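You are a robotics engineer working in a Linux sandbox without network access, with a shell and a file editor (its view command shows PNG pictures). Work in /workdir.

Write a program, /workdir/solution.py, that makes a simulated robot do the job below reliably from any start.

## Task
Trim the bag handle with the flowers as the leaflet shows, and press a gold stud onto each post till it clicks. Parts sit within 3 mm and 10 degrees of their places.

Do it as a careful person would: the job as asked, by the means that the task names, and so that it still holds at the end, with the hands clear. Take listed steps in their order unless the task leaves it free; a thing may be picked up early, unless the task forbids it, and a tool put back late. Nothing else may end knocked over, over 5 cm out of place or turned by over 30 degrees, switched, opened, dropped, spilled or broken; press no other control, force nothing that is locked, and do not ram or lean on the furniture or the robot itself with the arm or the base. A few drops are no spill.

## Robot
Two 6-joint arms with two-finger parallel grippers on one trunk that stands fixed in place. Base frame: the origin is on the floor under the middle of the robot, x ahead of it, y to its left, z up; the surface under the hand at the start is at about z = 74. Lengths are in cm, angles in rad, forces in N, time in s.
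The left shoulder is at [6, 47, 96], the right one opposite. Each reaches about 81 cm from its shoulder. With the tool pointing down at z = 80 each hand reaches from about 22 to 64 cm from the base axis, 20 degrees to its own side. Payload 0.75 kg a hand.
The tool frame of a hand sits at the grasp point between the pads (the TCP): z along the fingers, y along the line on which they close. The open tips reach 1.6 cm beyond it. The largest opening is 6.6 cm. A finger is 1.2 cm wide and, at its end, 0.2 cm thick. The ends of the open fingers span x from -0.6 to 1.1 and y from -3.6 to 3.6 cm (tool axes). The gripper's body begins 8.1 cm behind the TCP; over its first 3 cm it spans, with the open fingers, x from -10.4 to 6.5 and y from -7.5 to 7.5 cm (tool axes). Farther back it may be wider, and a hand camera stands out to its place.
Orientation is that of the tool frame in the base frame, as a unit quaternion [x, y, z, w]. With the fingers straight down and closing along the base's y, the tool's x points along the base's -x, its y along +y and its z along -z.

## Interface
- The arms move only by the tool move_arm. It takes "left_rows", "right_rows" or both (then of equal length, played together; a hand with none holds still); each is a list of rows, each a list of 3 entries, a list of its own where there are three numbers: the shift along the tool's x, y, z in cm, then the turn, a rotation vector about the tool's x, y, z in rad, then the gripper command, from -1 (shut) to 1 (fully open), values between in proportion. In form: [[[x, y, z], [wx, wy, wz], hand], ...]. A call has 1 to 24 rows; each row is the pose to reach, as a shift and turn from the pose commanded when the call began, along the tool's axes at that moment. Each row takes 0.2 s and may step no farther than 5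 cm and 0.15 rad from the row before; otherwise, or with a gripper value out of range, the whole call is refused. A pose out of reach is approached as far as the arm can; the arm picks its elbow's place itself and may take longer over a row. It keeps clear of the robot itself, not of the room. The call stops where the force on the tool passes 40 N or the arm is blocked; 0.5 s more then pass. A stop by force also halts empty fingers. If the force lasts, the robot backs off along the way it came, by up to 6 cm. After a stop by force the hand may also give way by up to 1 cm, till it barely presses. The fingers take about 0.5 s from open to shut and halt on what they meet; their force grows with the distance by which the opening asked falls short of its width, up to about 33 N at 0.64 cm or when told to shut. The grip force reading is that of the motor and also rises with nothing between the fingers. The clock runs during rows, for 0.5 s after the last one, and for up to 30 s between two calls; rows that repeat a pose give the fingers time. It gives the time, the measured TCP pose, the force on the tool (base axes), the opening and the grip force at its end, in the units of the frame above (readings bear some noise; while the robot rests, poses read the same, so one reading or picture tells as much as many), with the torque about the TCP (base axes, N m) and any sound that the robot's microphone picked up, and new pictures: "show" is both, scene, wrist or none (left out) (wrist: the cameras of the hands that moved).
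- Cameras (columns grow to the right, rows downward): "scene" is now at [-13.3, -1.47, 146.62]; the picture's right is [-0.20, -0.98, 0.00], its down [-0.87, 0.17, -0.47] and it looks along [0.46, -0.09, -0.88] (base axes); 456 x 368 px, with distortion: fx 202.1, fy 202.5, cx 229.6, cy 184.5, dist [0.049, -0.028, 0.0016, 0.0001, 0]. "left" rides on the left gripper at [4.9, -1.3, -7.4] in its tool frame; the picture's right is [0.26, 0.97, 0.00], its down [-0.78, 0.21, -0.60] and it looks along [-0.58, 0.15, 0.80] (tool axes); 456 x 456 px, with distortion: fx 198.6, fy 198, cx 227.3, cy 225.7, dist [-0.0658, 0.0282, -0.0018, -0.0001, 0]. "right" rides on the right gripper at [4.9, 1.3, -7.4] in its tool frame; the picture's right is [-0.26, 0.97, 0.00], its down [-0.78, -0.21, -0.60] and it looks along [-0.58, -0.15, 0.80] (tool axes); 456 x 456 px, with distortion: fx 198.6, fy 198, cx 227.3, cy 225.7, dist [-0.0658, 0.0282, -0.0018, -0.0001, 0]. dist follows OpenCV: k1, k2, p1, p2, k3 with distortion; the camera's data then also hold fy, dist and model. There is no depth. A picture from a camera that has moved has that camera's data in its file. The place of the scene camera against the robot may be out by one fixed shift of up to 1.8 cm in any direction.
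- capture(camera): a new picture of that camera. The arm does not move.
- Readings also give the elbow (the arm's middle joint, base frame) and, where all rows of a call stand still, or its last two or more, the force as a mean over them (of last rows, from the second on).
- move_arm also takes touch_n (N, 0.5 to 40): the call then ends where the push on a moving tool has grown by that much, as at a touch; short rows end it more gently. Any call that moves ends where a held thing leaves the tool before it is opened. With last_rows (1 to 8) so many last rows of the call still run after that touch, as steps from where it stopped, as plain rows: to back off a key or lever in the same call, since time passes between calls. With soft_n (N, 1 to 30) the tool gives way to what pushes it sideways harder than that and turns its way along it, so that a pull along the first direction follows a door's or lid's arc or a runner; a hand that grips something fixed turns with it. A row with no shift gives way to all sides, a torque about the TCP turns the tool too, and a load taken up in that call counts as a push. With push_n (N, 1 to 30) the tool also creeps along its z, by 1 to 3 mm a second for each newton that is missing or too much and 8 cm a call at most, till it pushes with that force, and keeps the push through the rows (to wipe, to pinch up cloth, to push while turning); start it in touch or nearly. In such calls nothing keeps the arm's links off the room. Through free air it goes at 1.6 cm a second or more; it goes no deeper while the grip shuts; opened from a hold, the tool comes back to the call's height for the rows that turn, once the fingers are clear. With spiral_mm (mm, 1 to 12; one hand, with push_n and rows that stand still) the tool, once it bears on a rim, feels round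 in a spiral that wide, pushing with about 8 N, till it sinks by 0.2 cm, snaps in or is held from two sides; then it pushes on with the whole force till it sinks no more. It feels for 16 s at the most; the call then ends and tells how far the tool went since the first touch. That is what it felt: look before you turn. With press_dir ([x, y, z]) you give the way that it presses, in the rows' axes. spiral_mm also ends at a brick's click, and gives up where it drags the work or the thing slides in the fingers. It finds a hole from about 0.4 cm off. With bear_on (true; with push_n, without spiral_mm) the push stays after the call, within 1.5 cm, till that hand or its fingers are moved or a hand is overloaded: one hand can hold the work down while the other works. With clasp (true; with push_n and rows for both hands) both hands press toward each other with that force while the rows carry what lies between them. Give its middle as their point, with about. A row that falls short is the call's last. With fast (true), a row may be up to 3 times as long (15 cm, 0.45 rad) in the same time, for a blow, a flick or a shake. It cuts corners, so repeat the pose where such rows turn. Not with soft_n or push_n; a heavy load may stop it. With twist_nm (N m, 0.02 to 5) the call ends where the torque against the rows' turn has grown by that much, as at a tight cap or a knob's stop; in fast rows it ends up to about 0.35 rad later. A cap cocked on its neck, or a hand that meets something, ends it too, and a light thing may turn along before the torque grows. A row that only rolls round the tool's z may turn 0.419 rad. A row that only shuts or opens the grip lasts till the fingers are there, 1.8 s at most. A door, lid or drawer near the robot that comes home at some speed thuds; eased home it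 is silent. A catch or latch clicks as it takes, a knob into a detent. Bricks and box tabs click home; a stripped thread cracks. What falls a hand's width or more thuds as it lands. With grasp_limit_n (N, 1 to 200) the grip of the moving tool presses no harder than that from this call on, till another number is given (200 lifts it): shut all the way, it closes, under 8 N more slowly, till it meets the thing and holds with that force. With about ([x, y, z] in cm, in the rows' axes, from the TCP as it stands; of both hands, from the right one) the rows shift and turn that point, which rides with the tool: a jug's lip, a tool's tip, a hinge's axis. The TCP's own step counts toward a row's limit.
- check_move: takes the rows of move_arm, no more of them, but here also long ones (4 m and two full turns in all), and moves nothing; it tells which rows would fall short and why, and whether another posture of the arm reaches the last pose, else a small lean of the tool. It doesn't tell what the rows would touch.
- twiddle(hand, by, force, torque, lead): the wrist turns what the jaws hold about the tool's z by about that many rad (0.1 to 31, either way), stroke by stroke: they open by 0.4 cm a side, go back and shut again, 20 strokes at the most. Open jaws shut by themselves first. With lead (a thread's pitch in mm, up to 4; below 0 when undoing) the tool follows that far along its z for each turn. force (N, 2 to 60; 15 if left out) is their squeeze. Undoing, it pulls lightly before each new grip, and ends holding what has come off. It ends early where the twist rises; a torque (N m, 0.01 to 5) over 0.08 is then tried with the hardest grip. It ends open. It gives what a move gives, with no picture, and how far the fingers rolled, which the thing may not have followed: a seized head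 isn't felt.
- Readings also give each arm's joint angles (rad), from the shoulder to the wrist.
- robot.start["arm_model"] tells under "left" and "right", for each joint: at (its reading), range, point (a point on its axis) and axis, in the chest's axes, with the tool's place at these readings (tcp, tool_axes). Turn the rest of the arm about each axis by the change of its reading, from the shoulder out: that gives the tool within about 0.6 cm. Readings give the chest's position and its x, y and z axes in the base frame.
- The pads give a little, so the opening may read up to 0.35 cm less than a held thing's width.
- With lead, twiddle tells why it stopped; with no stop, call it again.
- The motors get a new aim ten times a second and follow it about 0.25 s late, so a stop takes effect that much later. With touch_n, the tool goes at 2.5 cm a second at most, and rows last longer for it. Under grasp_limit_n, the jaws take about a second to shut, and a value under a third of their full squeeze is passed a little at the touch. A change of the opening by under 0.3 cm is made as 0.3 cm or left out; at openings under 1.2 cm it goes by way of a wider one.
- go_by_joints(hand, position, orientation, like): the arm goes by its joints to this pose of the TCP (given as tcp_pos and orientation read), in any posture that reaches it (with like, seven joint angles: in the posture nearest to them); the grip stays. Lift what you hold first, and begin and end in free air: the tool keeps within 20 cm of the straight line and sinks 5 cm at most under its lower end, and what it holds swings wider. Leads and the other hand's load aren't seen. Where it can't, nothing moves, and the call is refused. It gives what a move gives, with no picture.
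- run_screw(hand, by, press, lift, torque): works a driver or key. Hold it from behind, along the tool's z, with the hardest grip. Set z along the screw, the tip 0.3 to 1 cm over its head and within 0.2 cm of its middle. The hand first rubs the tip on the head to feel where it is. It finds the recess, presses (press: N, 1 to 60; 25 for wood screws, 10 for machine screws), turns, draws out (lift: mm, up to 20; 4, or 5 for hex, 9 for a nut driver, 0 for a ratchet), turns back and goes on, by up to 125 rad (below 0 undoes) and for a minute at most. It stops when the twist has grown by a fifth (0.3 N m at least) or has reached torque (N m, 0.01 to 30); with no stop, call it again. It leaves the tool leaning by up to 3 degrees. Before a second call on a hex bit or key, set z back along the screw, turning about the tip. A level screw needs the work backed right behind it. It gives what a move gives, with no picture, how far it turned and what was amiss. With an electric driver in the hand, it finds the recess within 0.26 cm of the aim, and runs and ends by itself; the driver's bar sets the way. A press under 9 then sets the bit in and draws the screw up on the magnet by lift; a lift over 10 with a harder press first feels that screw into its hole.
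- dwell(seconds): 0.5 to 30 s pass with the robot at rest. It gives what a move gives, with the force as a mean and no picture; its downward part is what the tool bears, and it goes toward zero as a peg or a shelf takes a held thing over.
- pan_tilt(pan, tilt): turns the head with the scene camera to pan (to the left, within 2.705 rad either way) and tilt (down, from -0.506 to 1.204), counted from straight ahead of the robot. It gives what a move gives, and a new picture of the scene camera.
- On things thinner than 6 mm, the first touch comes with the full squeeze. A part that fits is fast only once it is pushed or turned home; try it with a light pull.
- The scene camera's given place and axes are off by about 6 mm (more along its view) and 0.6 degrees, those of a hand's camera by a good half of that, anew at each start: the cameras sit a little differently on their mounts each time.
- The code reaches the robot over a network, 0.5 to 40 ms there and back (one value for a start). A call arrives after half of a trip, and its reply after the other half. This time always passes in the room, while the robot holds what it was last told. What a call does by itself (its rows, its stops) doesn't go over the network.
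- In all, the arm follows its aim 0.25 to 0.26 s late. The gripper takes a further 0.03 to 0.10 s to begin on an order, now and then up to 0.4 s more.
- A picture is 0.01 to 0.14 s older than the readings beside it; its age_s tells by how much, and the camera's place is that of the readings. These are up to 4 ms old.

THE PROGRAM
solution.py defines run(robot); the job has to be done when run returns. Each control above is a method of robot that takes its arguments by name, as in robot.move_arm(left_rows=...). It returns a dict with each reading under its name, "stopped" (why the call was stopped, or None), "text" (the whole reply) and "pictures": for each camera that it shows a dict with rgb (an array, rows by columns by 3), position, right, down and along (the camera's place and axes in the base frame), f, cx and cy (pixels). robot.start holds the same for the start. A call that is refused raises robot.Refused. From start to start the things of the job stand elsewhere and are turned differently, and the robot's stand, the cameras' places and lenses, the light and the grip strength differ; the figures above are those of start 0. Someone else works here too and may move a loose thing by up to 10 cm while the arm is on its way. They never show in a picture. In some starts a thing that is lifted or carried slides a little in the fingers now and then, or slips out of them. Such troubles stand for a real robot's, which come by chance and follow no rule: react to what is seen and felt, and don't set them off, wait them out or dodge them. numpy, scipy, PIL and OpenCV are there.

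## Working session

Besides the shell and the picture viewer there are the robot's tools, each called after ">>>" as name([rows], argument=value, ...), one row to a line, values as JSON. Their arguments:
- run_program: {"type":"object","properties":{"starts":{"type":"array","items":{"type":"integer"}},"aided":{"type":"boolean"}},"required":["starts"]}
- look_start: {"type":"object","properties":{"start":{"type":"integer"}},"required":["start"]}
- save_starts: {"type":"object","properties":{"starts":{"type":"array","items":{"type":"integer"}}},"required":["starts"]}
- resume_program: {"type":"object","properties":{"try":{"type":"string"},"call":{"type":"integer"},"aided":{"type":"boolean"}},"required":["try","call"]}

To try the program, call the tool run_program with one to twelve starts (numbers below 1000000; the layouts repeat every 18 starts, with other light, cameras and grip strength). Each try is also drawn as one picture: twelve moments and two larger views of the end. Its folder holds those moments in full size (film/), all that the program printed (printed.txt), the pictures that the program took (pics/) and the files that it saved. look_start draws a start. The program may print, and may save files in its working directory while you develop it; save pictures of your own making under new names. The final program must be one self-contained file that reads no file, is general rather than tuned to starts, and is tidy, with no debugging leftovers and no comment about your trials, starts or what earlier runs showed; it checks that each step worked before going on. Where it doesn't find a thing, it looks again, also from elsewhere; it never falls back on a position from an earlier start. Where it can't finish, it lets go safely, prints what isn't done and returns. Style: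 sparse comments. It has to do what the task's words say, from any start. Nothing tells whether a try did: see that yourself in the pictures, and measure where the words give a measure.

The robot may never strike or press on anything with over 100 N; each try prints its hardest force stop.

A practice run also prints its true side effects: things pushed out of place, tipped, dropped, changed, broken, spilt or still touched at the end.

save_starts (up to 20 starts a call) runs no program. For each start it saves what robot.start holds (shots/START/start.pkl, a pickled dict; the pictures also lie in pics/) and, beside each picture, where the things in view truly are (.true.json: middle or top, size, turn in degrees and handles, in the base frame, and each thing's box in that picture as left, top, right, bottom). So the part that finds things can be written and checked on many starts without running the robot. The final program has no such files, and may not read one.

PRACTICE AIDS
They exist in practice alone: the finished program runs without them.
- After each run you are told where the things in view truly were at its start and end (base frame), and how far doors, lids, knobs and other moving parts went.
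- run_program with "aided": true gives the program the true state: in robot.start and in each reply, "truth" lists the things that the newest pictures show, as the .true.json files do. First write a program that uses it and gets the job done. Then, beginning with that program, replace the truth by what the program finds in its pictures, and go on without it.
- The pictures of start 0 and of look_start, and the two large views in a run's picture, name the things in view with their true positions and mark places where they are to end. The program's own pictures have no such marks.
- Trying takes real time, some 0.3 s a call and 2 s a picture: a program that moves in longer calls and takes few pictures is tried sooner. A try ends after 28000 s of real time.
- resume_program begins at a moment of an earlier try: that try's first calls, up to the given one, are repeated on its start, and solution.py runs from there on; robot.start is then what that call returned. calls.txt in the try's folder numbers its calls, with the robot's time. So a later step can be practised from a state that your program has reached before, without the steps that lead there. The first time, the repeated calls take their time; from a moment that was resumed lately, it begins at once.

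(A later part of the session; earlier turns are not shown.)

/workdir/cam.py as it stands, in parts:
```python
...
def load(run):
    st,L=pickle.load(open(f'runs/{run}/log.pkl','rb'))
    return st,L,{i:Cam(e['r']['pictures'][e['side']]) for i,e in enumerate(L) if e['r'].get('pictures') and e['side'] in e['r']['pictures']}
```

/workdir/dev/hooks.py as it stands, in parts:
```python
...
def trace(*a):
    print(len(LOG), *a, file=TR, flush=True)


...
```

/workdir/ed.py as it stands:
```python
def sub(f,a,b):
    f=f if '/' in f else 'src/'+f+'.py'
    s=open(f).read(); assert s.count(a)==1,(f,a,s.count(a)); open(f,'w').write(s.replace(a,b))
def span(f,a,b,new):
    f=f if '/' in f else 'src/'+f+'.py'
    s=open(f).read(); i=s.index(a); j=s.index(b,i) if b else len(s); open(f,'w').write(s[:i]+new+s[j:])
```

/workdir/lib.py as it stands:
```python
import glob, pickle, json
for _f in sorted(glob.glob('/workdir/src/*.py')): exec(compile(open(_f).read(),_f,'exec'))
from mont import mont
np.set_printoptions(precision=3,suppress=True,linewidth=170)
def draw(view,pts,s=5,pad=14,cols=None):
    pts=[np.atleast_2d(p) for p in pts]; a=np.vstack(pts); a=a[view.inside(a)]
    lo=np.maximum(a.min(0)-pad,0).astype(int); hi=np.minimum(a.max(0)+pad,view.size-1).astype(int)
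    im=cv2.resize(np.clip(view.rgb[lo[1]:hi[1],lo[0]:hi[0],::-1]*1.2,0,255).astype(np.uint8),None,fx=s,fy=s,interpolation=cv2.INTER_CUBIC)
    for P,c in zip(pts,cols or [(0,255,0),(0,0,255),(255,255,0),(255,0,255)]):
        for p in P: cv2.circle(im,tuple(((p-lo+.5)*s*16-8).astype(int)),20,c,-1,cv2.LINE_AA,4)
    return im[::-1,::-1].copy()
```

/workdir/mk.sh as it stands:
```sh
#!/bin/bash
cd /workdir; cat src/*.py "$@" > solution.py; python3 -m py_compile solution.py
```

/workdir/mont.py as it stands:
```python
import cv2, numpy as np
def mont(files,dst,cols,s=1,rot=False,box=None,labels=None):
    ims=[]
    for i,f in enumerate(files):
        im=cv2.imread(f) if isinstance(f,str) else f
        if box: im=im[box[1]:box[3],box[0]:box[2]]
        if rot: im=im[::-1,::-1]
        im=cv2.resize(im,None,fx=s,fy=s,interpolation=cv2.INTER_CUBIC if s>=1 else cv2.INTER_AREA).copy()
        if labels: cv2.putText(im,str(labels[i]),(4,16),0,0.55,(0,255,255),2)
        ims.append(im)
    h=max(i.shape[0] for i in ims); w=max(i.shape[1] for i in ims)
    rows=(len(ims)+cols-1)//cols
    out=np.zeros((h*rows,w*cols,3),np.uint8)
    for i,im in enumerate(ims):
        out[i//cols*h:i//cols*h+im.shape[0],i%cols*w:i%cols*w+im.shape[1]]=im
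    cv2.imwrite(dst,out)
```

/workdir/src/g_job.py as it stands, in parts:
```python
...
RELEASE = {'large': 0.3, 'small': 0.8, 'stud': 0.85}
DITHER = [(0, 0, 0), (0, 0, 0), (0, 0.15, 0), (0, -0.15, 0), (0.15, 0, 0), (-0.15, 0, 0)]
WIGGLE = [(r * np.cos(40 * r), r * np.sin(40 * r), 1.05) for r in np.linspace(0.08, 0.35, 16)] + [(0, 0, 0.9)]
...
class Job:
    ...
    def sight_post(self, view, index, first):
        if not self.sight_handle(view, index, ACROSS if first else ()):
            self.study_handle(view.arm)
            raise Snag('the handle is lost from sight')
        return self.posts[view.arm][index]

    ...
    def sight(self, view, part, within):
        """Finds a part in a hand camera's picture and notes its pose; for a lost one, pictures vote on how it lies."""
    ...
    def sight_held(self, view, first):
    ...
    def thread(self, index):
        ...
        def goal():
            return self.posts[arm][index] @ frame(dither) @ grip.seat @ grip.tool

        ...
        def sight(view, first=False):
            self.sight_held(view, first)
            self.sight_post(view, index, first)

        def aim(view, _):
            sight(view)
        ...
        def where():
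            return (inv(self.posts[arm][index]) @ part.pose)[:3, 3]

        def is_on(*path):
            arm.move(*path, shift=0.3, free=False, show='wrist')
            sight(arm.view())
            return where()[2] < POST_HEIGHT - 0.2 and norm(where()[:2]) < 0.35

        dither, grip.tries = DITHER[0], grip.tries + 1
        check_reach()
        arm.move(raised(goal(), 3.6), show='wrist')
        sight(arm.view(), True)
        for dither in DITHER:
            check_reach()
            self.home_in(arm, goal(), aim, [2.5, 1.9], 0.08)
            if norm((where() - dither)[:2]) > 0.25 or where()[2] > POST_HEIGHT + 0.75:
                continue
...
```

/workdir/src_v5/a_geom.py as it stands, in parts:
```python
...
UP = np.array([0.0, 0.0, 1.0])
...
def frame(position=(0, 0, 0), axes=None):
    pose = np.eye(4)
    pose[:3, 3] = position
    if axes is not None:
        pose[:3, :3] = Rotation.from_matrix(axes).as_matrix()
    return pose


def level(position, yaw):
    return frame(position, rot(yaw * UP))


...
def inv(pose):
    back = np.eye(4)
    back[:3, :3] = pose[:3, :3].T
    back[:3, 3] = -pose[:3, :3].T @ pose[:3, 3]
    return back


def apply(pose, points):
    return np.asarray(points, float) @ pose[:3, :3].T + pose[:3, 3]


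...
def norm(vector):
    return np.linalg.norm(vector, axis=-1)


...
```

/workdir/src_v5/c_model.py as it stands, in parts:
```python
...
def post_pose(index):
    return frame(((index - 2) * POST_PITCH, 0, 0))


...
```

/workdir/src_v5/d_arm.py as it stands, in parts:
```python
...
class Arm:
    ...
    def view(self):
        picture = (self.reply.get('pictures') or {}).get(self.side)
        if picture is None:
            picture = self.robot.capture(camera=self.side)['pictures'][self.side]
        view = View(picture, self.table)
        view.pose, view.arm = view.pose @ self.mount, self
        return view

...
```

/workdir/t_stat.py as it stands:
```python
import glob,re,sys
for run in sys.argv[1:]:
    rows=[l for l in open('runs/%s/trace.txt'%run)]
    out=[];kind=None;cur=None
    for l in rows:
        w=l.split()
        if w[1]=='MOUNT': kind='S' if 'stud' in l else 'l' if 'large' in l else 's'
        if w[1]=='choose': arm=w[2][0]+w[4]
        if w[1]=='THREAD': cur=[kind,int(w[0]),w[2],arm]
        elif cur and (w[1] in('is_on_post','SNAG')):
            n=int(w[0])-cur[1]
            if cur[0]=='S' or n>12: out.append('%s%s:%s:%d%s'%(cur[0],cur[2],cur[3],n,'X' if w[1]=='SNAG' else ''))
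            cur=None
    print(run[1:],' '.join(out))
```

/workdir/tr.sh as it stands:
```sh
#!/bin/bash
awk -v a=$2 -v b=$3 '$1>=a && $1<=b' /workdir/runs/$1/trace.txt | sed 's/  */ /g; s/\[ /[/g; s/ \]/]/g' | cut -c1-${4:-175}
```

```bash
cd /workdir && python3 t_studerr.py 025 026; cat > t_block.py <<'E'
from lib import *
import sys
np.set_printoptions(precision=2,suppress=True)
rows=[]
for run in sorted(r.split('/')[-1] for p in sys.argv[1:] for r in glob.glob('runs/'+p+'*')):
    st,L,F=pickle.load(open(f'runs/{run}/log.pkl','rb'))
    P={f[0]:f for f in F if f[1]=='part' and f[3][0]=='STUD'}; H={f[0]:f for f in F if f[1]=='handle'}
    thr=[int(l.split()[0]) for l in open(f'runs/{run}/trace.txt') if l.split()[1]=='THREAD']
    for c in sorted(set(P)&set(H)):
        T=L[c-1][2].get('truth') or []
        hp=H[c][4]; w=(inv(hp)@P[c][4])[:3,3]
        s=[x for x in T if x['name']=='press stud' and norm(np.array(x['centre'][:2])-hp[:2,3])<1.6]
        h=[x for x in T if x['name']=='bag handle']
        if not s or not h or not 0.9<w[2]<2.3: continue
        idx=H[c][3][1]; yaw=np.radians(h[0]['yaw'])
        post=level(np.r_[h[0]['centre'][:2],75.35],yaw)@post_pose(idx)
        t=apply(inv(post),np.array(s[0]['centre'])-0.72*UP)
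        eye=apply(inv(hp),H[c][2][:3,3]); ray=(w+.7*UP-eye); ray/=norm(ray)
        rows.append((run,c,max(x for x in thr if x<=c),w,t,ray,s[0]['tilt'],'fast' if False else len(next(v for k,v in L[c-1][1].items() if 'rows' in k)) if any('rows' in k for k in L[c-1][1]) else 0))
pickle.dump(rows,open('block.pkl','wb'))
W=np.array([r[3] for r in rows]);T=np.array([r[4] for r in rows]);R=np.array([r[5] for r in rows]);tl=np.array([r[6] for r in rows])
E=W-T; al=np.sum(E*R,1); res=E-al[:,None]*R
print(len(rows),'err mean',E.mean(0),'sd',E.std(0),'along',al.mean().round(2),al.std().round(2),'res',res.mean(0),res.std(0))
blocked=(abs(T[:,2]-1.42)<.09)&(tl<6)
C=W+R*((1.4-W[:,2])/R[:,2])[:,None]
print('blocked',blocked.sum(),'raw lat err rms',np.sqrt((E[blocked,:2]**2).sum(1).mean()).round(3),'corrected',np.sqrt(((C-T)[blocked,:2]**2).sum(1).mean()).round(3))
for top in (1.3,1.35,1.4,1.45,1.5):
  for g in (.5,.75,1):
    C=W+g*R*((top-W[:,2])/R[:,2])[:,None]; print(top,g,np.sqrt(((C-T)[blocked,:2]**2).sum(1).mean()).round(3),end=' | ')
  print()
print('true offset when blocked',np.percentile(norm(T[blocked,:2]),[5,25,50,75,95]),'est height',np.percentile(W[blocked,2],[5,25,50,75,95]),'ray z',np.percentile(R[blocked,2],[5,50,95]))
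E
python3 t_block.py 025 026
```

```text
76 cols: pre(ray,y,perp) first(...) later(...)
all 76 med [-0.07  0.02 -0.09 -0.07 -0.02 -0.09 -0.14 -0.02 -0.09] mad [0.08 0.09 0.04 0.09 0.05 0.03 0.09 0.05 0.04]
left 48 med [-0.09 -0.01 -0.1  -0.07 -0.05 -0.09 -0.15 -0.05 -0.08] mad [0.09 0.11 0.05 0.1  0.04 0.04 0.11 0.04 0.04]
right 28 med [-0.05  0.06 -0.09 -0.08  0.03 -0.09 -0.11  0.02 -0.09] mad [0.07 0.08 0.04 0.08 0.06 0.02 0.06 0.05 0.04]
-0.55 -0.25 4 med [ 0.25  0.04  0.05  0.21  0.    0.05  0.11 -0.02  0.04] sd [0.17 0.08 0.03 0.1  0.06 0.02 0.08 0.1  0.11]
-0.25 0.05 4 med [-0.02 -0.06 -0.08  0.04 -0.05 -0.05 -0.   -0.01 -0.03] sd [0.11 0.07 0.03 0.15 0.04 0.03 0.13 0.03 0.03]
0.05 1 68 med [-0.07  0.02 -0.1  -0.08 -0.02 -0.09 -0.14 -0.02 -0.09] sd [0.08 0.15 0.05 0.09 0.06 0.03 0.09 0.06 0.03]
887 err mean [-0.03 -0.18  0.07] sd [0.11 0.09 0.12] along -0.19 0.14 res [-0.03 -0.06 -0.06] [0.06 0.06 0.05]
blocked 148 raw lat err rms 0.24 corrected 0.177
1.3 0.5 0.14 | 1.3 0.75 0.117 | 1.3 1 0.128 | 
1.35 0.5 0.166 | 1.35 0.75 0.142 | 1.35 1 0.134 | 
1.4 0.5 0.196 | 1.4 0.75 0.183 | 1.4 1 0.177 | 
1.45 0.5 0.229 | 1.45 0.75 0.23 | 1.45 1 0.236 | 
1.5 0.5 0.263 | 1.5 0.75 0.281 | 1.5 1 0.303 | 
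true offset when blocked [0.11 0.36 0.45 0.57 0.69] est height [1.34 1.42 1.5  1.56 1.63] ray z [-0.78 -0.61 -0.37]
```

```bash
cd /workdir && cat > t_bias.py <<'E'
from lib import *
import sys
np.set_printoptions(precision=2,suppress=True)
rows=[]
for run in sorted(r.split('/')[-1] for p in sys.argv[1:] for r in glob.glob('runs/'+p+'*')):
    st,L,F=pickle.load(open(f'runs/{run}/log.pkl','rb'))
    P={f[0]:f for f in F if f[1]=='part'}; H={f[0]:f for f in F if f[1]=='handle'}
    for n in [int(l.split()[0]) for l in open(f'runs/{run}/trace.txt') if l.split()[1]=='THREAD']:
      E=[]
      for c in range(n+1,n+5):
        if c not in P or c not in H: continue
        kind=P[c][3][0]
        T=L[c-1][2].get('truth') or []
        hp=H[c][4]; w=(inv(hp)@P[c][4])[:3,3]
        nm={'STUD':'press stud','LARGE':'large flower','SMALL':'small flower'}.get(kind)
        s=[x for x in T if x['name']==nm and norm(np.array(x['centre'][:2])-hp[:2,3])<1.6 and x['foot_top_z'][0]>76.9]
        h=[x for x in T if x['name']=='bag handle']
        if not s or not h or not 1.6<w[2]<2.8: continue
        idx=H[c][3][1]; yaw=np.radians(h[0]['yaw'])
        post=level(np.r_[h[0]['centre'][:2],75.35],yaw)@post_pose(idx)
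        t=apply(inv(post),np.r_[s[0]['centre'][:2],s[0]['centre'][2]-(0.72 if kind=='STUD' else 0.37)])
        eye=apply(inv(hp),H[c][2][:3,3]); ray=(w+.5*UP-eye); ray/=norm(ray)
        E.append(np.r_[w-t,ray]); k=kind
      if E: rows.append((run,n,k,np.mean(E,0)))
for kind in('LARGE','SMALL','STUD'):
    A=np.array([r[3] for r in rows if r[2]==kind]); e,R=A[:,:3],A[:,3:]
    hz=R*(1,1,0); hz/=norm(hz)[:,None]; side=np.cross(UP,hz)
    B=np.c_[np.sum(e*hz,1),np.sum(e*side,1),e[:,2]]
    print(kind,len(A),'handle frame',e.mean(0),e.std(0),'view frame (ahead,side,up)',B.mean(0),B.std(0))
    for lo,hi in((-1,-.9),(-.9,-.8),(-.8,-.7),(-.7,-.6),(-.6,-.5),(-.5,0)):
        m=(R[:,2]>lo)&(R[:,2]<=hi)
        if m.any(): print('   rayz',lo,hi,m.sum(),B[m].mean(0),B[m].std(0))
E
python3 t_bias.py 025 026
```

```text
LARGE 75 handle frame [-0.01  0.07 -0.15] [0.08 0.07 0.04] view frame (ahead,side,up) [ 0.07  0.02 -0.15] [0.1  0.04 0.04]
   rayz -1 -0.9 3 [ 0.04  0.03 -0.15] [0.04 0.02 0.03]
   rayz -0.9 -0.8 13 [ 0.01  0.02 -0.13] [0.02 0.03 0.03]
   rayz -0.8 -0.7 22 [ 0.05  0.02 -0.14] [0.04 0.03 0.04]
   rayz -0.7 -0.6 10 [ 0.09  0.03 -0.16] [0.03 0.04 0.02]
   rayz -0.6 -0.5 16 [ 0.08  0.02 -0.17] [0.16 0.06 0.04]
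   rayz -0.5 0 11 [ 0.15  0.   -0.18] [0.13 0.03 0.05]
SMALL 75 handle frame [-0.    0.05 -0.12] [0.12 0.08 0.07] view frame (ahead,side,up) [ 0.09  0.03 -0.12] [0.1  0.08 0.07]
   rayz -1 -0.9 1 [ 0.05  0.08 -0.26] [0. 0. 0.]
   rayz -0.9 -0.8 12 [ 0.01  0.02 -0.11] [0.06 0.09 0.04]
   rayz -0.8 -0.7 19 [ 0.05  0.02 -0.11] [0.08 0.08 0.07]
   rayz -0.7 -0.6 18 [ 0.13  0.05 -0.15] [0.09 0.08 0.07]
   rayz -0.6 -0.5 9 [ 0.08  0.03 -0.08] [0.06 0.08 0.05]
   rayz -0.5 0 16 [ 0.17  0.01 -0.12] [0.09 0.04 0.04]
STUD 80 handle frame [-0.05 -0.15  0.04] [0.07 0.08 0.1 ] view frame (ahead,side,up) [-0.15  0.01  0.04] [0.09 0.07 0.1 ]
   rayz -1 -0.9 8 [ 0.   -0.04 -0.08] [0.06 0.1  0.11]
   rayz -0.9 -0.8 6 [-0.14  0.03  0.14] [0.08 0.03 0.06]
   rayz -0.8 -0.7 24 [-0.15  0.01  0.09] [0.08 0.05 0.08]
   rayz -0.7 -0.6 21 [-0.18  0.01  0.04] [0.07 0.05 0.07]
   rayz -0.6 -0.5 13 [-0.2   0.03  0.01] [0.07 0.07 0.04]
   rayz -0.5 0 8 [-0.2   0.05 -0.04] [0.04 0.07 0.03]
```

```bash
cd /workdir && python3 - <<'E'
from ed import *
sub('g_job',"DITHER = [","""# How far beyond its true place the outline of a held part puts it, in a level line of sight.
OVERSHOOT = {'large': 0.11, 'small': 0.12, 'stud': -0.22}
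DITHER = [""")
sub('g_job',"            return self.posts[arm][index] @ frame(dither) @ grip.seat @ grip.tool","            return post @ frame(dither) @ grip.seat @ grip.tool")
sub('g_job','''            self.sight_held(view, first)
            self.sight_post(view, index, first)

        def aim''','''            nonlocal post
            self.sight_held(view, first)
            ray = (part.pose - view.pose)[:3, 3]
            post = frame(OVERSHOOT[part.kind] * ray / norm(ray) * (1, 1, 0)) @ self.sight_post(view, index, first)

        def aim''')
sub('g_job',"            return (inv(self.posts[arm][index]) @ part.pose)[:3, 3]","            return (inv(post) @ part.pose)[:3, 3]")
sub('g_job',"        dither, grip.tries = DITHER[0], grip.tries + 1","        post, dither, grip.tries = self.posts[arm][index], DITHER[0], grip.tries + 1")
E
cat t_yaw.py; python3 t_yaw.py 026_start18 026_start29 026_start32 026_start35 2>&1 | cut -c1-220 | head -70
```

```text
import sys,pickle,numpy as np
for run in sys.argv[1:]:
    st,L,F=pickle.load(open(f'runs/{run}/log.pkl','rb'))
    print(run)
    seen={}
    h=None
    for i,(n,kw,r) in enumerate(L):
        for t in r.get('truth') or []:
            if 'flower' not in t['name']: continue
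            c=t['centre']
            key=(t['name'][0],round(c[0]/2),round(c[1]/2.8))
            per=60 if t['name'][0]=='l' else 72
            y=(t['yaw']+90+per/2)%per-per/2
            if t['foot_top_z'][0]>75.9 or t['foot_top_z'][0]<75.2: continue
            k=[k for k in seen if k[0]==key[0] and abs(k[1]-c[0])<.5 and abs(k[2]-c[1])<.5]
            k=k[0] if k else (key[0],c[0],c[1])
            s=seen.setdefault(k,[])
            if not s or abs(s[-1][1]-y)>1.5: s.append((i+1,y))
    for k,s in seen.items():
        if s[0][0]>15 and (len(s)>1 or abs(s[0][1])>3): print('  ',k,' '.join('%d:%+d'%x for x in s))
026_start18
   ('l', 54.4, 2.1) 65:+0 270:-2 458:-4 462:+7 474:+11 475:+4 476:+6
   ('l', 54.4, -3.5) 85:+0 216:-2 475:-4 476:-2
   ('l', 54.4, -9.1) 112:+0 270:-2 436:+0 437:-9 448:-1 475:-3 476:-1
   ('s', 54.5, 13.2) 149:+0 270:+2
   ('s', 54.4, 2.0) 198:-2 270:-12 458:-14 462:-2 464:+1 475:-6 476:-3
   ('s', 54.5, -3.6) 216:+0 392:+3 476:+5
   ('s', 54.5, -9.2) 230:+1 270:+8 437:-3 438:+0 448:+5
026_start29
   ('l', 59.4, 17.7) 39:+0 281:-2
   ('l', 34.1, 5.6) 77:+4 106:-27
   ('l', 35.4, -14.4) 119:-14
   ('l', 59.4, 0.9) 138:+0 261:-4
   ('s', 59.6, 23.3) 163:+0 429:+2
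   ('s', 33.0, -10.3) 177:+4
   ('s', 59.5, 17.7) 195:+0 418:-2
   ('s', 59.5, 12.1) 211:-1 361:+4
   ('s', 59.6, 0.9) 261:-2 283:+0 429:+3
026_start32
   ('l', 59.4, 7.6) 51:+0 184:-2
   ('l', 59.4, -9.1) 113:+1 247:+3
   ('s', 33.8, -6.7) 133:-6
   ('s', 34.1, -11.6) 162:+21
   ('s', 59.5, 7.8) 183:+0 184:-2
   ('s', 59.5, -9.2) 246:+0 247:+3
026_start35
   ('l', 49.4, 18.3) 22:+0 137:-2 242:-4
   ('s', 49.5, 18.2) 136:+0 137:-2 242:-4
   ('s', 49.5, 6.9) 183:-1 298:-3
```

```bash
cd /workdir && ./tr.sh 026_start18 258 274 150 | grep -v "hndl"; python3 - <<'E'
import pickle
st,L,F=pickle.load(open('/workdir/runs/026_start18/log.pkl','rb'))
for i in range(264,274):
    r=L[i-1][2]
    T=r.get('truth') or []
    print(i,L[i-1][0],[(t['name'][:5],t['centre'],t['yaw'],t['tilt']) for t in T if t['name']=='bag handle'],[(t['yaw'],t['tilt']) for t in T if t['name']=='small flower'],r['left_wrist_force'])
E
```

```text
258 part STUD gold sh 1.00 [60.16 33.22 73.76] d [0.56 0.02 -0.24 0. 0. 0.] T(60.6 32.9 74.0 y-60 t0)
258 choose left tilt 0.30 strain 0.38 [54.29 8.34 75.83]
259 part STUD gold sh 0.98 [60.37 33.08 73.69] d [0.21 -0.14 -0.07 0. 0. -0.] T(60.6 32.9 74.0 y-60 t0)
260 part STUD gold sh 1.00 [60.37 32.96 73.85] d [-0.01 -0.12 0.16 0. 0. -0.] T(60.6 32.9 74.0 y-60 t0)
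261 part STUD gold sh 0.96 [60.41 32.98 73.87] d [0.04 0.01 0.02 0. 0. 0.] T(60.6 32.9 74.0 y-60 t0)
262 part STUD gold sh 0.94 [60.36 32.95 73.89] d [-0.04 -0.03 0.02 0. 0. -0.] T(60.6 32.9 74.0 y-60 t0)
263 part STUD gold sh 0.83 [60.36 32.93 73.9] d [0. -0.02 0.01 0. -0. 0.] T(60.6 32.9 74.0 y-60 t0)
265 part STUD gold sh 0.62 [60.23 32.96 77.85] d [0.03 0.03 0.01 -0. -0.05 0.] T(60.4 32.9 78.0 y-60 t0)
265 opening 1.38
265 THREAD 1
266 part STUD gold sh 0.38 [54.07 8.61 78.73] d [-0.15 -0.06 0.1 -0.01 -0.03 0.] T(54.3 8.1 78.8 y-104 t1)
267 part STUD gold sh 0.35 [54.51 8.19 77.65] d [-0.05 -0.03 0.02 0. -0.06 0.] T(54.8 7.7 77.7 y-105 t2)
268 part STUD gold sh 0.44 [54.54 8.13 77.08] d [-0.02 -0.03 0.02 -0.01 -0.02 -0.] T(54.8 7.6 77.1 y-105 t2)
269 part STUD gold sh 0.42 [54.64 7.96 76.72] d [-0.05 -0.01 0.05 -0. 0.06 0.] T(55.0 7.4 76.7 y-106 t6)
270 part STUD gold sh 0.42 [54.43 7.96 76.28] d [0.02 -0.01 0.02 0.02 0.14 0.] T(54.7 7.4 76.2 y-114 t10)
271 part STUD gold sh 0.40 [54.43 7.97 76.27] d [-0. -0. 0. 0.02 0.11 0.] T(54.7 7.4 76.2 y-114 t10)
273 part STUD gold sh 0.42 [54.42 8. 75.94] d [0.03 -0.07 -0.03 0. 0. 0.] T(54.6 7.5 76.2 y-118 t0)
273 is_on_post True 0.0
273 PRESS 1 33
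264 move_arm [('bag h', [54.5, 2.1, 75.9], -90.0, 0)] [(-18.0, 0), (53.0, 0), (-93.0, 0), (-17.0, 0), (-17.0, 0)] [-2.3, 0.0, 3.5]
265 move_arm [('bag h', [54.5, 2.1, 75.9], -90.0, 0)] [(-18.0, 0), (53.0, 0), (-93.0, 0), (-17.0, 0), (-17.0, 0)] [-0.1, -0.5, -2.2]
266 move_arm [('bag h', [54.5, 2.1, 75.9], -90.0, 0)] [(-18.0, 0), (53.0, 0), (-93.0, 0), (-17.0, 0), (-17.0, 0)] [-4.3, 4.7, 1.8]
267 move_arm [('bag h', [54.5, 2.1, 75.9], -90.0, 0)] [(-18.0, 0), (53.0, 0), (-93.0, 0), (-17.0, 0), (-17.0, 0)] [-6.6, 4.0, 0.8]
268 move_arm [('bag h', [54.5, 2.1, 75.9], -90.0, 0)] [(-18.0, 0), (53.0, 0), (-93.0, 0), (-17.0, 0), (-17.0, 0)] [-3.0, 2.6, 1.8]
269 move_arm [('bag h', [54.5, 2.1, 75.9], -90.0, 0)] [(-18.0, 0), (53.0, 0), (-93.0, 0), (-17.0, 0), (-17.0, 0)] [1.5, -1.3, 7.5]
270 move_arm [('bag h', [54.6, 1.9, 75.9], -90.0, 2)] [(-16.0, 2), (54.0, 2), (-102.0, 2), (-18.0, 2), (-10.0, 2)] [-5.9, 4.2, 5.4]
271 move_arm [('bag h', [54.6, 1.9, 75.9], -90.0, 2)] [(-16.0, 2), (54.0, 2), (-102.0, 2), (-18.0, 2), (-10.0, 2)] [-2.7, 2.7, 4.9]
272 move_arm [('bag h', [54.6, 1.9, 75.9], -90.0, 0)] [(-16.0, 0), (54.0, 0), (-102.0, 0), (-18.0, 0), (-10.0, 0)] [2.0, -1.1, 0.0]
273 move_arm [('bag h', [54.6, 1.9, 75.9], -90.0, 0)] [(-16.0, 0), (54.0, 0), (-102.0, 0), (-18.0, 0), (-10.0, 0)] [5.5, -3.6, -2.5]
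```

```bash
cd /workdir && ./mk.sh dev/hooks.py
```

```text
(no output)
```

>>> run_program(starts=[30,29,32,33,34,8], aided=true)

```text
start 30: the program ran to its end; ended at 853 s after 382 calls; force stops 0; side effects: none; picture: runs/027_start30/film.png
truly, at the start (base frame, cm): large flower middle [42.9, 25.8, 75.8], turned -46.0 degrees; large flower middle [35.5, 30.8, 75.8], turned -97.0 degrees; large flower middle [41.9, 17.9, 75.8], turned -29.0 degrees; large flower middle [33.4, 14.9, 75.8], turned -63.0 degrees; large flower middle [34.4, 22.9, 75.8], turned -80.0 degrees; small flower middle [39.6, -12.7, 75.8], turned -83.0 degrees; small flower middle [45.6, -17.1, 75.8], turned -32.0 degrees; small flower middle [40.7, -6.2, 75.8], turned -100.0 degrees; small flower middle [46.7, -10.6, 75.8], turned -49.0 degrees; small flower middle [38.5, -19.2, 75.8], turned -66.0 degrees; press stud middle [37.9, 7.6, 74.7], turned 148.0 degrees; press stud middle [61.3, 2.7, 74.7], turned -112.0 degrees; press stud middle [37.1, 2.1, 74.7], turned -98.0 degrees; press stud middle [41.0, -26.4, 74.7], turned 19.0 degrees; press stud middle [32.1, -5.7, 74.7], turned -147.0 degrees; large peg board middle [38.4, 22.4, 75.0], turned -97.0 degrees
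truly, at the end (base frame, cm): large flower middle [54.6, 13.2, 75.8], turned -33.0 degrees; large flower middle [54.5, 7.7, 75.8], turned -151.0 degrees; large flower middle [54.4, 2.0, 75.8], turned 28.0 degrees; large flower middle [54.5, -3.6, 75.8], turned -90.0 degrees; large flower middle [54.4, -9.1, 75.8], turned -149.0 degrees; small flower middle [54.5, 13.1, 76.1], turned -94.0 degrees; small flower middle [54.5, 7.7, 76.1], turned 52.0 degrees; press stud middle [54.5, 13.2, 76.8], turned -67.0 degrees; press stud middle [54.5, 7.6, 76.8], turned -134.0 degrees; letter c stamp middle [42.4, -48.7, 76.0], turned -90.0 degrees; large peg board middle [38.1, 22.5, 75.0], turned -97.0 degrees; letter a stamp middle [42.4, -53.9, 76.0], turned -90.0 degrees; letter e stamp middle [48.6, -48.7, 76.0], turned -90.0 degrees; heart stamp middle [48.6, -53.9, 76.0], turned -90.0 degrees; letter m stamp middle [42.4, -59.1, 76.0], turned -90.0 degrees; type board middle [45.5, -56.5, 74.3], turned -90.0 degrees
358 no click 4 33
367 no click 4 36
END -3 -1 -2 0 1 | -4 -2 -1 0 0 | 0.8 0.8 0.8 0.8 0.8
seated 15 calls 382 cpu 112

start 29: the program ran to its end; ended at 927 s after 404 calls; force stops 0; side effects: none; picture: runs/027_start29/film.png
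truly, at the start (base frame, cm): large flower middle [51.5, 34.2, 75.8], turned -44.0 degrees; large flower middle [43.8, 38.9, 75.8], turned -95.0 degrees; large flower middle [50.8, 26.2, 75.8], turned -27.0 degrees; large flower middle [42.5, 22.9, 75.8], turned -61.0 degrees; large flower middle [43.2, 30.9, 75.8], turned -78.0 degrees; small flower middle [41.8, -8.2, 75.8], turned -46.0 degrees; small flower middle [49.2, -8.0, 75.8], turned 5.0 degrees; small flower middle [38.8, -2.3, 75.8], turned -63.0 degrees; small flower middle [46.2, -2.2, 75.8], turned -12.0 degrees; small flower middle [44.9, -14.0, 75.8], turned -29.0 degrees; press stud middle [37.4, -21.6, 74.7], turned -51.0 degrees; press stud middle [41.2, 9.5, 74.7], turned 94.0 degrees; press stud middle [36.5, 11.5, 74.7], turned 151.0 degrees; small peg board middle [44.7, -6.6, 75.0], turned -63.0 degrees; large peg board middle [47.2, 30.6, 75.0], turned -95.0 degrees; bag handle middle [59.5, 12.0, 75.9], turned -90.0 degrees
truly, at the end (base frame, cm): large flower middle [59.5, 23.2, 75.8], turned -31.0 degrees; large flower middle [59.5, 17.6, 75.8], turned -150.0 degrees; large flower middle [59.5, 12.0, 75.8], turned -30.0 degrees; large flower middle [59.5, 6.4, 75.8], turned 29.0 degrees; large flower middle [59.5, 0.8, 75.8], turned -90.0 degrees; small flower middle [59.6, 23.1, 76.1], turned -19.0 degrees; small flower middle [59.6, 17.6, 76.1], turned -18.0 degrees; small flower middle [59.6, 12.0, 76.1], turned -16.0 degrees; small flower middle [59.6, 6.4, 76.1], turned -14.0 degrees; small flower middle [59.6, 0.8, 76.1], turned -17.0 degrees; press stud middle [59.6, 17.6, 76.8], turned 149.0 degrees; press stud middle [59.6, 6.4, 76.8], turned 153.0 degrees; press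 stud middle [59.6, 23.2, 76.8], turned -155.0 degrees; press stud middle [59.6, 12.0, 76.8], turned 120.0 degrees; letter c stamp middle [47.4, -38.7, 76.0], turned -90.0 degrees; letter a stamp middle [47.4, -43.9, 76.0], turned -90.0 degrees
115 snag the large yellow flower is lost from sight 
122 found LARGE T(37.2 -16.3 74.0 y-163 t0)
END -1 0 0 -1 0 | -1 0 2 4 1 | 0.8 0.8 0.8 0.8 0.8
seated 15 calls 404 cpu 102

start 32: the program ran to its end; ended at 962 s after 425 calls; force stops 0; side effects: none; picture: runs/027_start32/film.png
truly, at the start (base frame, cm): large flower middle [50.6, 22.6, 75.8], turned -47.0 degrees; large flower middle [43.2, 27.7, 75.8], turned -98.0 degrees; large flower middle [49.5, 14.7, 75.8], turned -30.0 degrees; large flower middle [41.0, 11.9, 75.8], turned -64.0 degrees; large flower middle [42.1, 19.8, 75.8], turned -81.0 degrees; small flower middle [42.8, -20.7, 75.8], turned -68.0 degrees; small flower middle [49.8, -23.3, 75.8], turned -17.0 degrees; small flower middle [42.2, -14.1, 75.8], turned -85.0 degrees; small flower middle [49.1, -16.8, 75.8], turned -34.0 degrees; small flower middle [43.5, -27.3, 75.8], turned -51.0 degrees; press stud middle [37.7, 34.6, 74.7], turned 67.0 degrees; press stud middle [38.0, -1.6, 74.7], turned -106.0 degrees; press stud middle [49.6, -4.2, 74.7], turned 179.0 degrees; press stud middle [34.1, 24.5, 74.7], turned -36.0 degrees; press stud middle [53.7, -4.1, 74.7], turned 90.0 degrees; large peg board middle [46.1, 19.2, 75.0], turned -98.0 degrees
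truly, at the end (base frame, cm): large flower middle [59.6, 13.1, 75.8], turned -31.0 degrees; large flower middle [59.6, 7.5, 75.8], turned -152.0 degrees; large flower middle [59.6, 1.9, 75.8], turned 33.0 degrees; large flower middle [59.5, -3.7, 75.8], turned -90.0 degrees; large flower middle [59.5, -9.4, 75.8], turned -150.0 degrees; small flower middle [59.6, 13.0, 76.1], turned -19.0 degrees; small flower middle [59.6, 7.6, 76.1], turned 52.0 degrees; small flower middle [59.5, 1.8, 76.1], turned -92.0 degrees; small flower middle [59.5, -3.8, 76.1], turned -90.0 degrees; press stud middle [59.5, 7.5, 76.8], turned 29.0 degrees; press stud middle [59.5, 1.9, 76.8], turned -136.0 degrees; press stud middle [59.6, 13.1, 76.8], turned 27.0 degrees; letter c stamp middle [47.4, -48.7, 76.0], turned -90.0 degrees; letter a stamp middle [47.4, -53.9, 76.0], turned -90.0 degrees; letter e stamp middle [53.6, -48.7, 76.0], turned -90.0 degrees; small peg board middle [46.0, -20.4, 75.0], turned -84.0 degrees
262 no click 0 33
346 no click 3 33
357 snag a gold stud is lost from sight 
364 found STUD T(45.6 -2.4 74.0 y-106 t0)
391 straighten large 3 -10
398 snag a pose is out of reach 
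400 straighten large 3 -11
406 snag a pose is out of reach 
409 straighten large 3 -10
END -1 -2 3 0 0 | -1 -2 -2 0 1 | 0.8 0.8 0.8 0.8 0.8
seated 15 calls 425 cpu 121

start 33: the program ran to its end; ended at 971 s after 426 calls; force stops 0; side effects: none; picture: runs/027_start33/film.png
truly, at the start (base frame, cm): large flower middle [43.3, 16.8, 75.8], turned -35.0 degrees; large flower middle [35.1, 20.3, 75.8], turned -86.0 degrees; large flower middle [43.9, 8.8, 75.8], turned -18.0 degrees; large flower middle [36.1, 4.3, 75.8], turned -52.0 degrees; large flower middle [35.6, 12.3, 75.8], turned -69.0 degrees; small flower middle [34.4, -21.6, 75.8], turned -81.0 degrees; small flower middle [40.6, -25.8, 75.8], turned -30.0 degrees; small flower middle [35.3, -15.1, 75.8], turned -98.0 degrees; small flower middle [41.5, -19.2, 75.8], turned -47.0 degrees; small flower middle [33.6, -28.2, 75.8], turned -64.0 degrees; press stud middle [34.7, -2.1, 74.7], turned -88.0 degrees; press stud middle [42.1, -2.7, 74.7], turned -74.0 degrees; press stud middle [47.6, -13.5, 74.7], turned 82.0 degrees; large peg board middle [39.6, 12.5, 75.0], turned -86.0 degrees; small peg board middle [37.7, -22.0, 75.0], turned -98.0 degrees; bag handle middle [54.5, 2.0, 75.9], turned -90.0 degrees
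truly, at the end (base frame, cm): large flower middle [54.5, 13.3, 75.8], turned 30.0 degrees; large flower middle [54.5, 7.7, 75.8], turned -32.0 degrees; large flower middle [54.6, 2.0, 75.8], turned 31.0 degrees; large flower middle [54.6, -3.5, 75.8], turned -89.0 degrees; large flower middle [54.5, -9.1, 75.8], turned -90.0 degrees; small flower middle [54.6, 13.3, 76.1], turned -17.0 degrees; small flower middle [54.5, 7.8, 76.1], turned 58.0 degrees; press stud middle [54.5, 7.7, 76.8], turned -31.0 degrees; press stud middle [54.5, 13.3, 76.8], turned 43.0 degrees; letter c stamp middle [42.4, -48.7, 76.0], turned -90.0 degrees; small peg board middle [37.5, -22.3, 75.0], turned -99.0 degrees; letter a stamp middle [42.4, -53.9, 76.0], turned -90.0 degrees; letter e stamp middle [48.6, -48.7, 76.0], turned -90.0 degrees; heart stamp middle [48.6, -53.9, 76.0], turned -90.0 degrees; letter m stamp middle [42.4, -59.1, 76.0], turned -90.0 degrees; type board middle [45.5, -56.5, 74.3], turned -90.0 degrees
45 snag something is in the way 
48 found LARGE T(43.7 9.0 75.4 y-18 t0)
89 snag the large yellow flower has moved 
94 found LARGE T(35.5 12.4 75.4 y-69 t0)
135 snag the small white flower is lost from sight 
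141 found SMALL T(31.4 -1.5 74.0 y-80 t0)
161 snag the small yellow flower has moved 
165 found SMALL T(40.5 -25.8 75.4 y-30 t0)
255 straighten small 1 5
312 no click 1 33
END 0 -2 1 1 0 | 1 4 -1 1 -1 | 0.8 0.8 0.8 0.8 0.8
seated 15 calls 426 cpu 118

start 34: the program ran to its end; ended at 865 s after 382 calls; force stops 0; side effects: none; picture: runs/027_start34/film.png
truly, at the start (base frame, cm): large flower middle [40.1, 28.3, 75.8], turned -42.0 degrees; large flower middle [32.3, 32.7, 75.8], turned -93.0 degrees; large flower middle [39.7, 20.3, 75.8], turned -25.0 degrees; large flower middle [31.6, 16.7, 75.8], turned -59.0 degrees; large flower middle [31.9, 24.7, 75.8], turned -76.0 degrees; small flower middle [32.8, -17.6, 75.8], turned -76.0 degrees; small flower middle [39.3, -21.3, 75.8], turned -25.0 degrees; small flower middle [33.2, -11.0, 75.8], turned -93.0 degrees; small flower middle [39.7, -14.7, 75.8], turned -42.0 degrees; small flower middle [32.5, -24.2, 75.8], turned -59.0 degrees; press stud middle [23.0, 8.1, 74.7], turned 67.0 degrees; press stud middle [26.6, -10.1, 74.7], turned -71.0 degrees; press stud middle [54.9, 32.0, 74.7], turned -93.0 degrees; press stud middle [44.6, -3.9, 74.7], turned 46.0 degrees; press stud middle [27.6, 3.9, 74.7], turned -21.0 degrees; small peg board middle [36.1, -17.7, 75.0], turned -93.0 degrees
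truly, at the end (base frame, cm): large flower middle [49.6, 13.4, 75.8], turned -32.0 degrees; large flower middle [49.6, 7.8, 75.8], turned -148.0 degrees; large flower middle [49.6, 2.1, 75.8], turned 32.0 degrees; large flower middle [49.6, -3.5, 75.8], turned -30.0 degrees; large flower middle [49.6, -9.1, 75.8], turned -90.0 degrees; small flower middle [49.7, 13.3, 76.1], turned -19.0 degrees; small flower middle [49.7, 7.7, 76.1], turned -13.0 degrees; small flower middle [49.6, 2.0, 76.1], turned -91.0 degrees; small flower middle [49.6, -3.6, 76.1], turned -90.0 degrees; press stud middle [49.6, 13.3, 76.8], turned -48.0 degrees; press stud middle [49.6, 2.1, 76.8], turned 9.0 degrees; press stud middle [49.6, 7.7, 76.8], turned -88.0 degrees; press stud middle [49.6, -3.5, 76.8], turned -77.0 degrees; letter c stamp middle [37.4, -48.7, 76.0], turned -90.0 degrees; large peg board middle [35.8, 24.7, 75.0], turned -92.0 degrees; letter e stamp middle [43.6, -48.7, 76.0], turned -90.0 degrees
223 straighten large 2 6
259 no click 0 33
END -2 2 2 0 0 | -1 5 -1 0 0 | 0.8 0.8 0.8 0.8 0.8
seated 15 calls 382 cpu 111

start 8: the program ran to its end; ended at 974 s after 425 calls; force stops 1, the hardest at 43 N; side effects: none; picture: runs/027_start8/film.png
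truly, at the start (base frame, cm): large flower middle [41.0, 17.0, 75.8], turned -47.0 degrees; large flower middle [33.6, 22.1, 75.8], turned -98.0 degrees; large flower middle [40.0, 9.1, 75.8], turned -30.0 degrees; large flower middle [31.5, 6.2, 75.8], turned -64.0 degrees; large flower middle [32.6, 14.2, 75.8], turned -81.0 degrees; small flower middle [32.3, -22.3, 75.8], turned -84.0 degrees; small flower middle [38.2, -26.8, 75.8], turned -33.0 degrees; small flower middle [33.5, -15.8, 75.8], turned -101.0 degrees; small flower middle [39.4, -20.3, 75.8], turned -50.0 degrees; small flower middle [31.0, -28.8, 75.8], turned -67.0 degrees; press stud middle [25.1, -12.3, 74.7], turned 109.0 degrees; press stud middle [33.8, 39.2, 74.7], turned 19.0 degrees; press stud middle [38.6, -7.6, 74.7], turned -106.0 degrees; press stud middle [29.1, -9.4, 74.7], turned -6.0 degrees; large peg board middle [36.5, 13.6, 75.0], turned -98.0 degrees; bag handle middle [49.5, 2.0, 75.9], turned -90.0 degrees
truly, at the end (base frame, cm): large flower middle [49.6, 13.3, 75.8], turned -30.0 degrees; large flower middle [49.5, 7.7, 75.8], turned -91.0 degrees; large flower middle [49.5, 2.1, 75.8], turned -30.0 degrees; large flower middle [49.5, -3.5, 75.8], turned -89.0 degrees; large flower middle [49.5, -9.1, 75.8], turned -31.0 degrees; small flower middle [49.6, 13.2, 76.1], turned -89.0 degrees; small flower middle [49.6, 7.8, 76.1], turned 55.0 degrees; small flower middle [49.6, 2.0, 76.1], turned -90.0 degrees; small flower middle [49.5, -3.6, 76.1], turned -89.0 degrees; press stud middle [49.6, -3.5, 76.8], turned -178.0 degrees; press stud middle [49.6, 13.3, 76.8], turned -69.0 degrees; press stud middle [49.6, 7.7, 76.8], turned 144.0 degrees; press stud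 middle [49.6, 2.1, 76.8], turned 28.0 degrees; letter c stamp middle [37.4, -48.7, 76.0], turned -90.0 degrees; letter e stamp middle [43.6, -48.7, 76.0], turned -90.0 degrees; letter a stamp middle [37.4, -53.9, 76.0], turned -90.0 degrees
119 snag the small white flower is lost from sight 
122 found SMALL T(28.4 -1.5 74.0 y-89 t0)
240 straighten large 1 -6
292 no click 1 33
300 snag the left arm was stopped : the force on the tool passed its
331 no click 2 33
336 snag something is in the way 
376 no click 3 33
384 no click 3 36
END 0 -1 0 1 -1 | 1 1 0 1 0 | 0.8 0.8 0.8 0.8 0.8
seated 15 calls 425 cpu 143
```

```bash
cd /workdir && python3 t_stat.py $(cd runs; ls -d 027*); cat > t_press.py <<'E'
from lib import *
import sys
np.set_printoptions(precision=2,suppress=True)
for run in sorted(r.split('/')[-1] for p in sys.argv[1:] for r in glob.glob('runs/'+p+'*')):
    st,L,F=pickle.load(open(f'runs/{run}/log.pkl','rb'))
    H={f[0]:f for f in F if f[1]=='handle'}
    for l in open(f'runs/{run}/trace.txt'):
        w=l.split()
        if w[1]!='PRESS': continue
        n=int(w[0])
        c=next((c for c in range(n+1,min(n+10,len(L))) if L[c-1][0]=='move_arm' and 'show' not in L[c-1][1] and len(next(v for k,v in L[c-1][1].items() if 'rows' in k))==11),None)
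        if c is None: print(run,n,'no press'); continue
        side='left' if 'left_rows' in L[c-1][1] else 'right'
        pose=lambda r:frame(r[side+'_tcp_pos'],Rotation.from_quat(r[side+'_orientation']).as_matrix())
        hc=max(k for k in H if k<c); hp=H[hc][4]
        a,b=pose(L[hc-1][2]),pose(L[c-1][2])
        tip=lambda p:apply(inv(hp)@p,[(0.96,0,1.6),(-.06,0,1.6)])
        ta,tb=tip(a),tip(b); k=ta[:,2].argmin()
        txt=L[c-1][2]['text']
        print(run[1:],c,side[0],'post',w[2],'F',w[3],'tilt %.2f'%np.arccos(-a[2,2]),'x %.0f'%hp[0,3],'tip',ta[k],'->',tb[k],'open %.2f'%L[c-1][2][side+'_opening'],'CLICK' if 'snap' in txt.partition('heard')[2] else '--',L[c-1][2]['stopped'] and 'STOP' or '')
E
python3 t_press.py 027 026_start3
```

```text
27_start29 S0:l0.20:9 S1:l0.30:10 S2:l0.40:8 S3:l0.50:8 S4:l0.74:10
27_start30 s1:l0.30:34 S0:l0.20:9 S1:l0.40:8 S2:l0.74:9 S3:r0.50:10 S4:r0.30:8
27_start32 s1:l0.56:15 S0:l0.30:10 S1:l0.50:7 S2:l0.68:7 S3:r0.62:8 S4:r0.50:11
27_start33 S0:l0.20:8 S1:l0.30:9 S2:l0.50:34 S3:r0.40:10 S4:r0.30:15
27_start34 S0:l-0.45:8 S1:l0.30:22 S2:l0.40:8 S3:r0.30:14 S4:r0.10:10
27_start8 S0:l-0.15:7 S1:l-0.45:8 S2:l0.40:9 S3:l0.56:9 S4:r0.20:10
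026_start31 224 no press
026_start31 244 no press
026_start31 265 no press
026_start31 288 no press
026_start31 332 no press
026_start32 273 no press
026_start32 282 no press
026_start32 321 no press
026_start32 366 no press
026_start32 447 no press
026_start32 455 no press
026_start32 537 no press
026_start32 545 no press
026_start33 253 no press
026_start33 295 no press
026_start33 383 no press
026_start33 419 no press
026_start33 456 no press
026_start33 465 no press
026_start34 257 no press
026_start34 286 no press
026_start34 293 no press
026_start34 347 no press
026_start34 374 no press
026_start34 461 no press
026_start35 237 no press
026_start35 276 no press
026_start35 298 no press
026_start35 321 no press
026_start35 343 no press
027_start29 288 no press
027_start29 311 no press
027_start29 332 no press
027_start29 353 no press
027_start29 391 no press
027_start30 260 no press
027_start30 282 no press
027_start30 305 no press
027_start30 328 no press
027_start30 352 no press
027_start30 360 no press
027_start30 369 no press
027_start32 258 no press
027_start32 264 no press
027_start32 300 no press
027_start32 319 no press
027_start32 340 no press
027_start32 348 no press
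027_start32 383 no press
027_start33 282 no press
027_start33 306 no press
027_start33 314 no press
027_start33 360 no press
027_start33 386 no press
027_start33 413 no press
027_start34 253 no press
027_start34 261 no press
027_start34 296 no press
027_start34 318 no press
027_start34 345 no press
027_start34 369 no press
027_start8 265 no press
027_start8 285 no press
027_start8 294 no press
027_start8 325 no press
027_start8 333 no press
027_start8 346 no press
027_start8 370 no press
027_start8 379 no press
027_start8 386 no press
027_start8 411 no press
```

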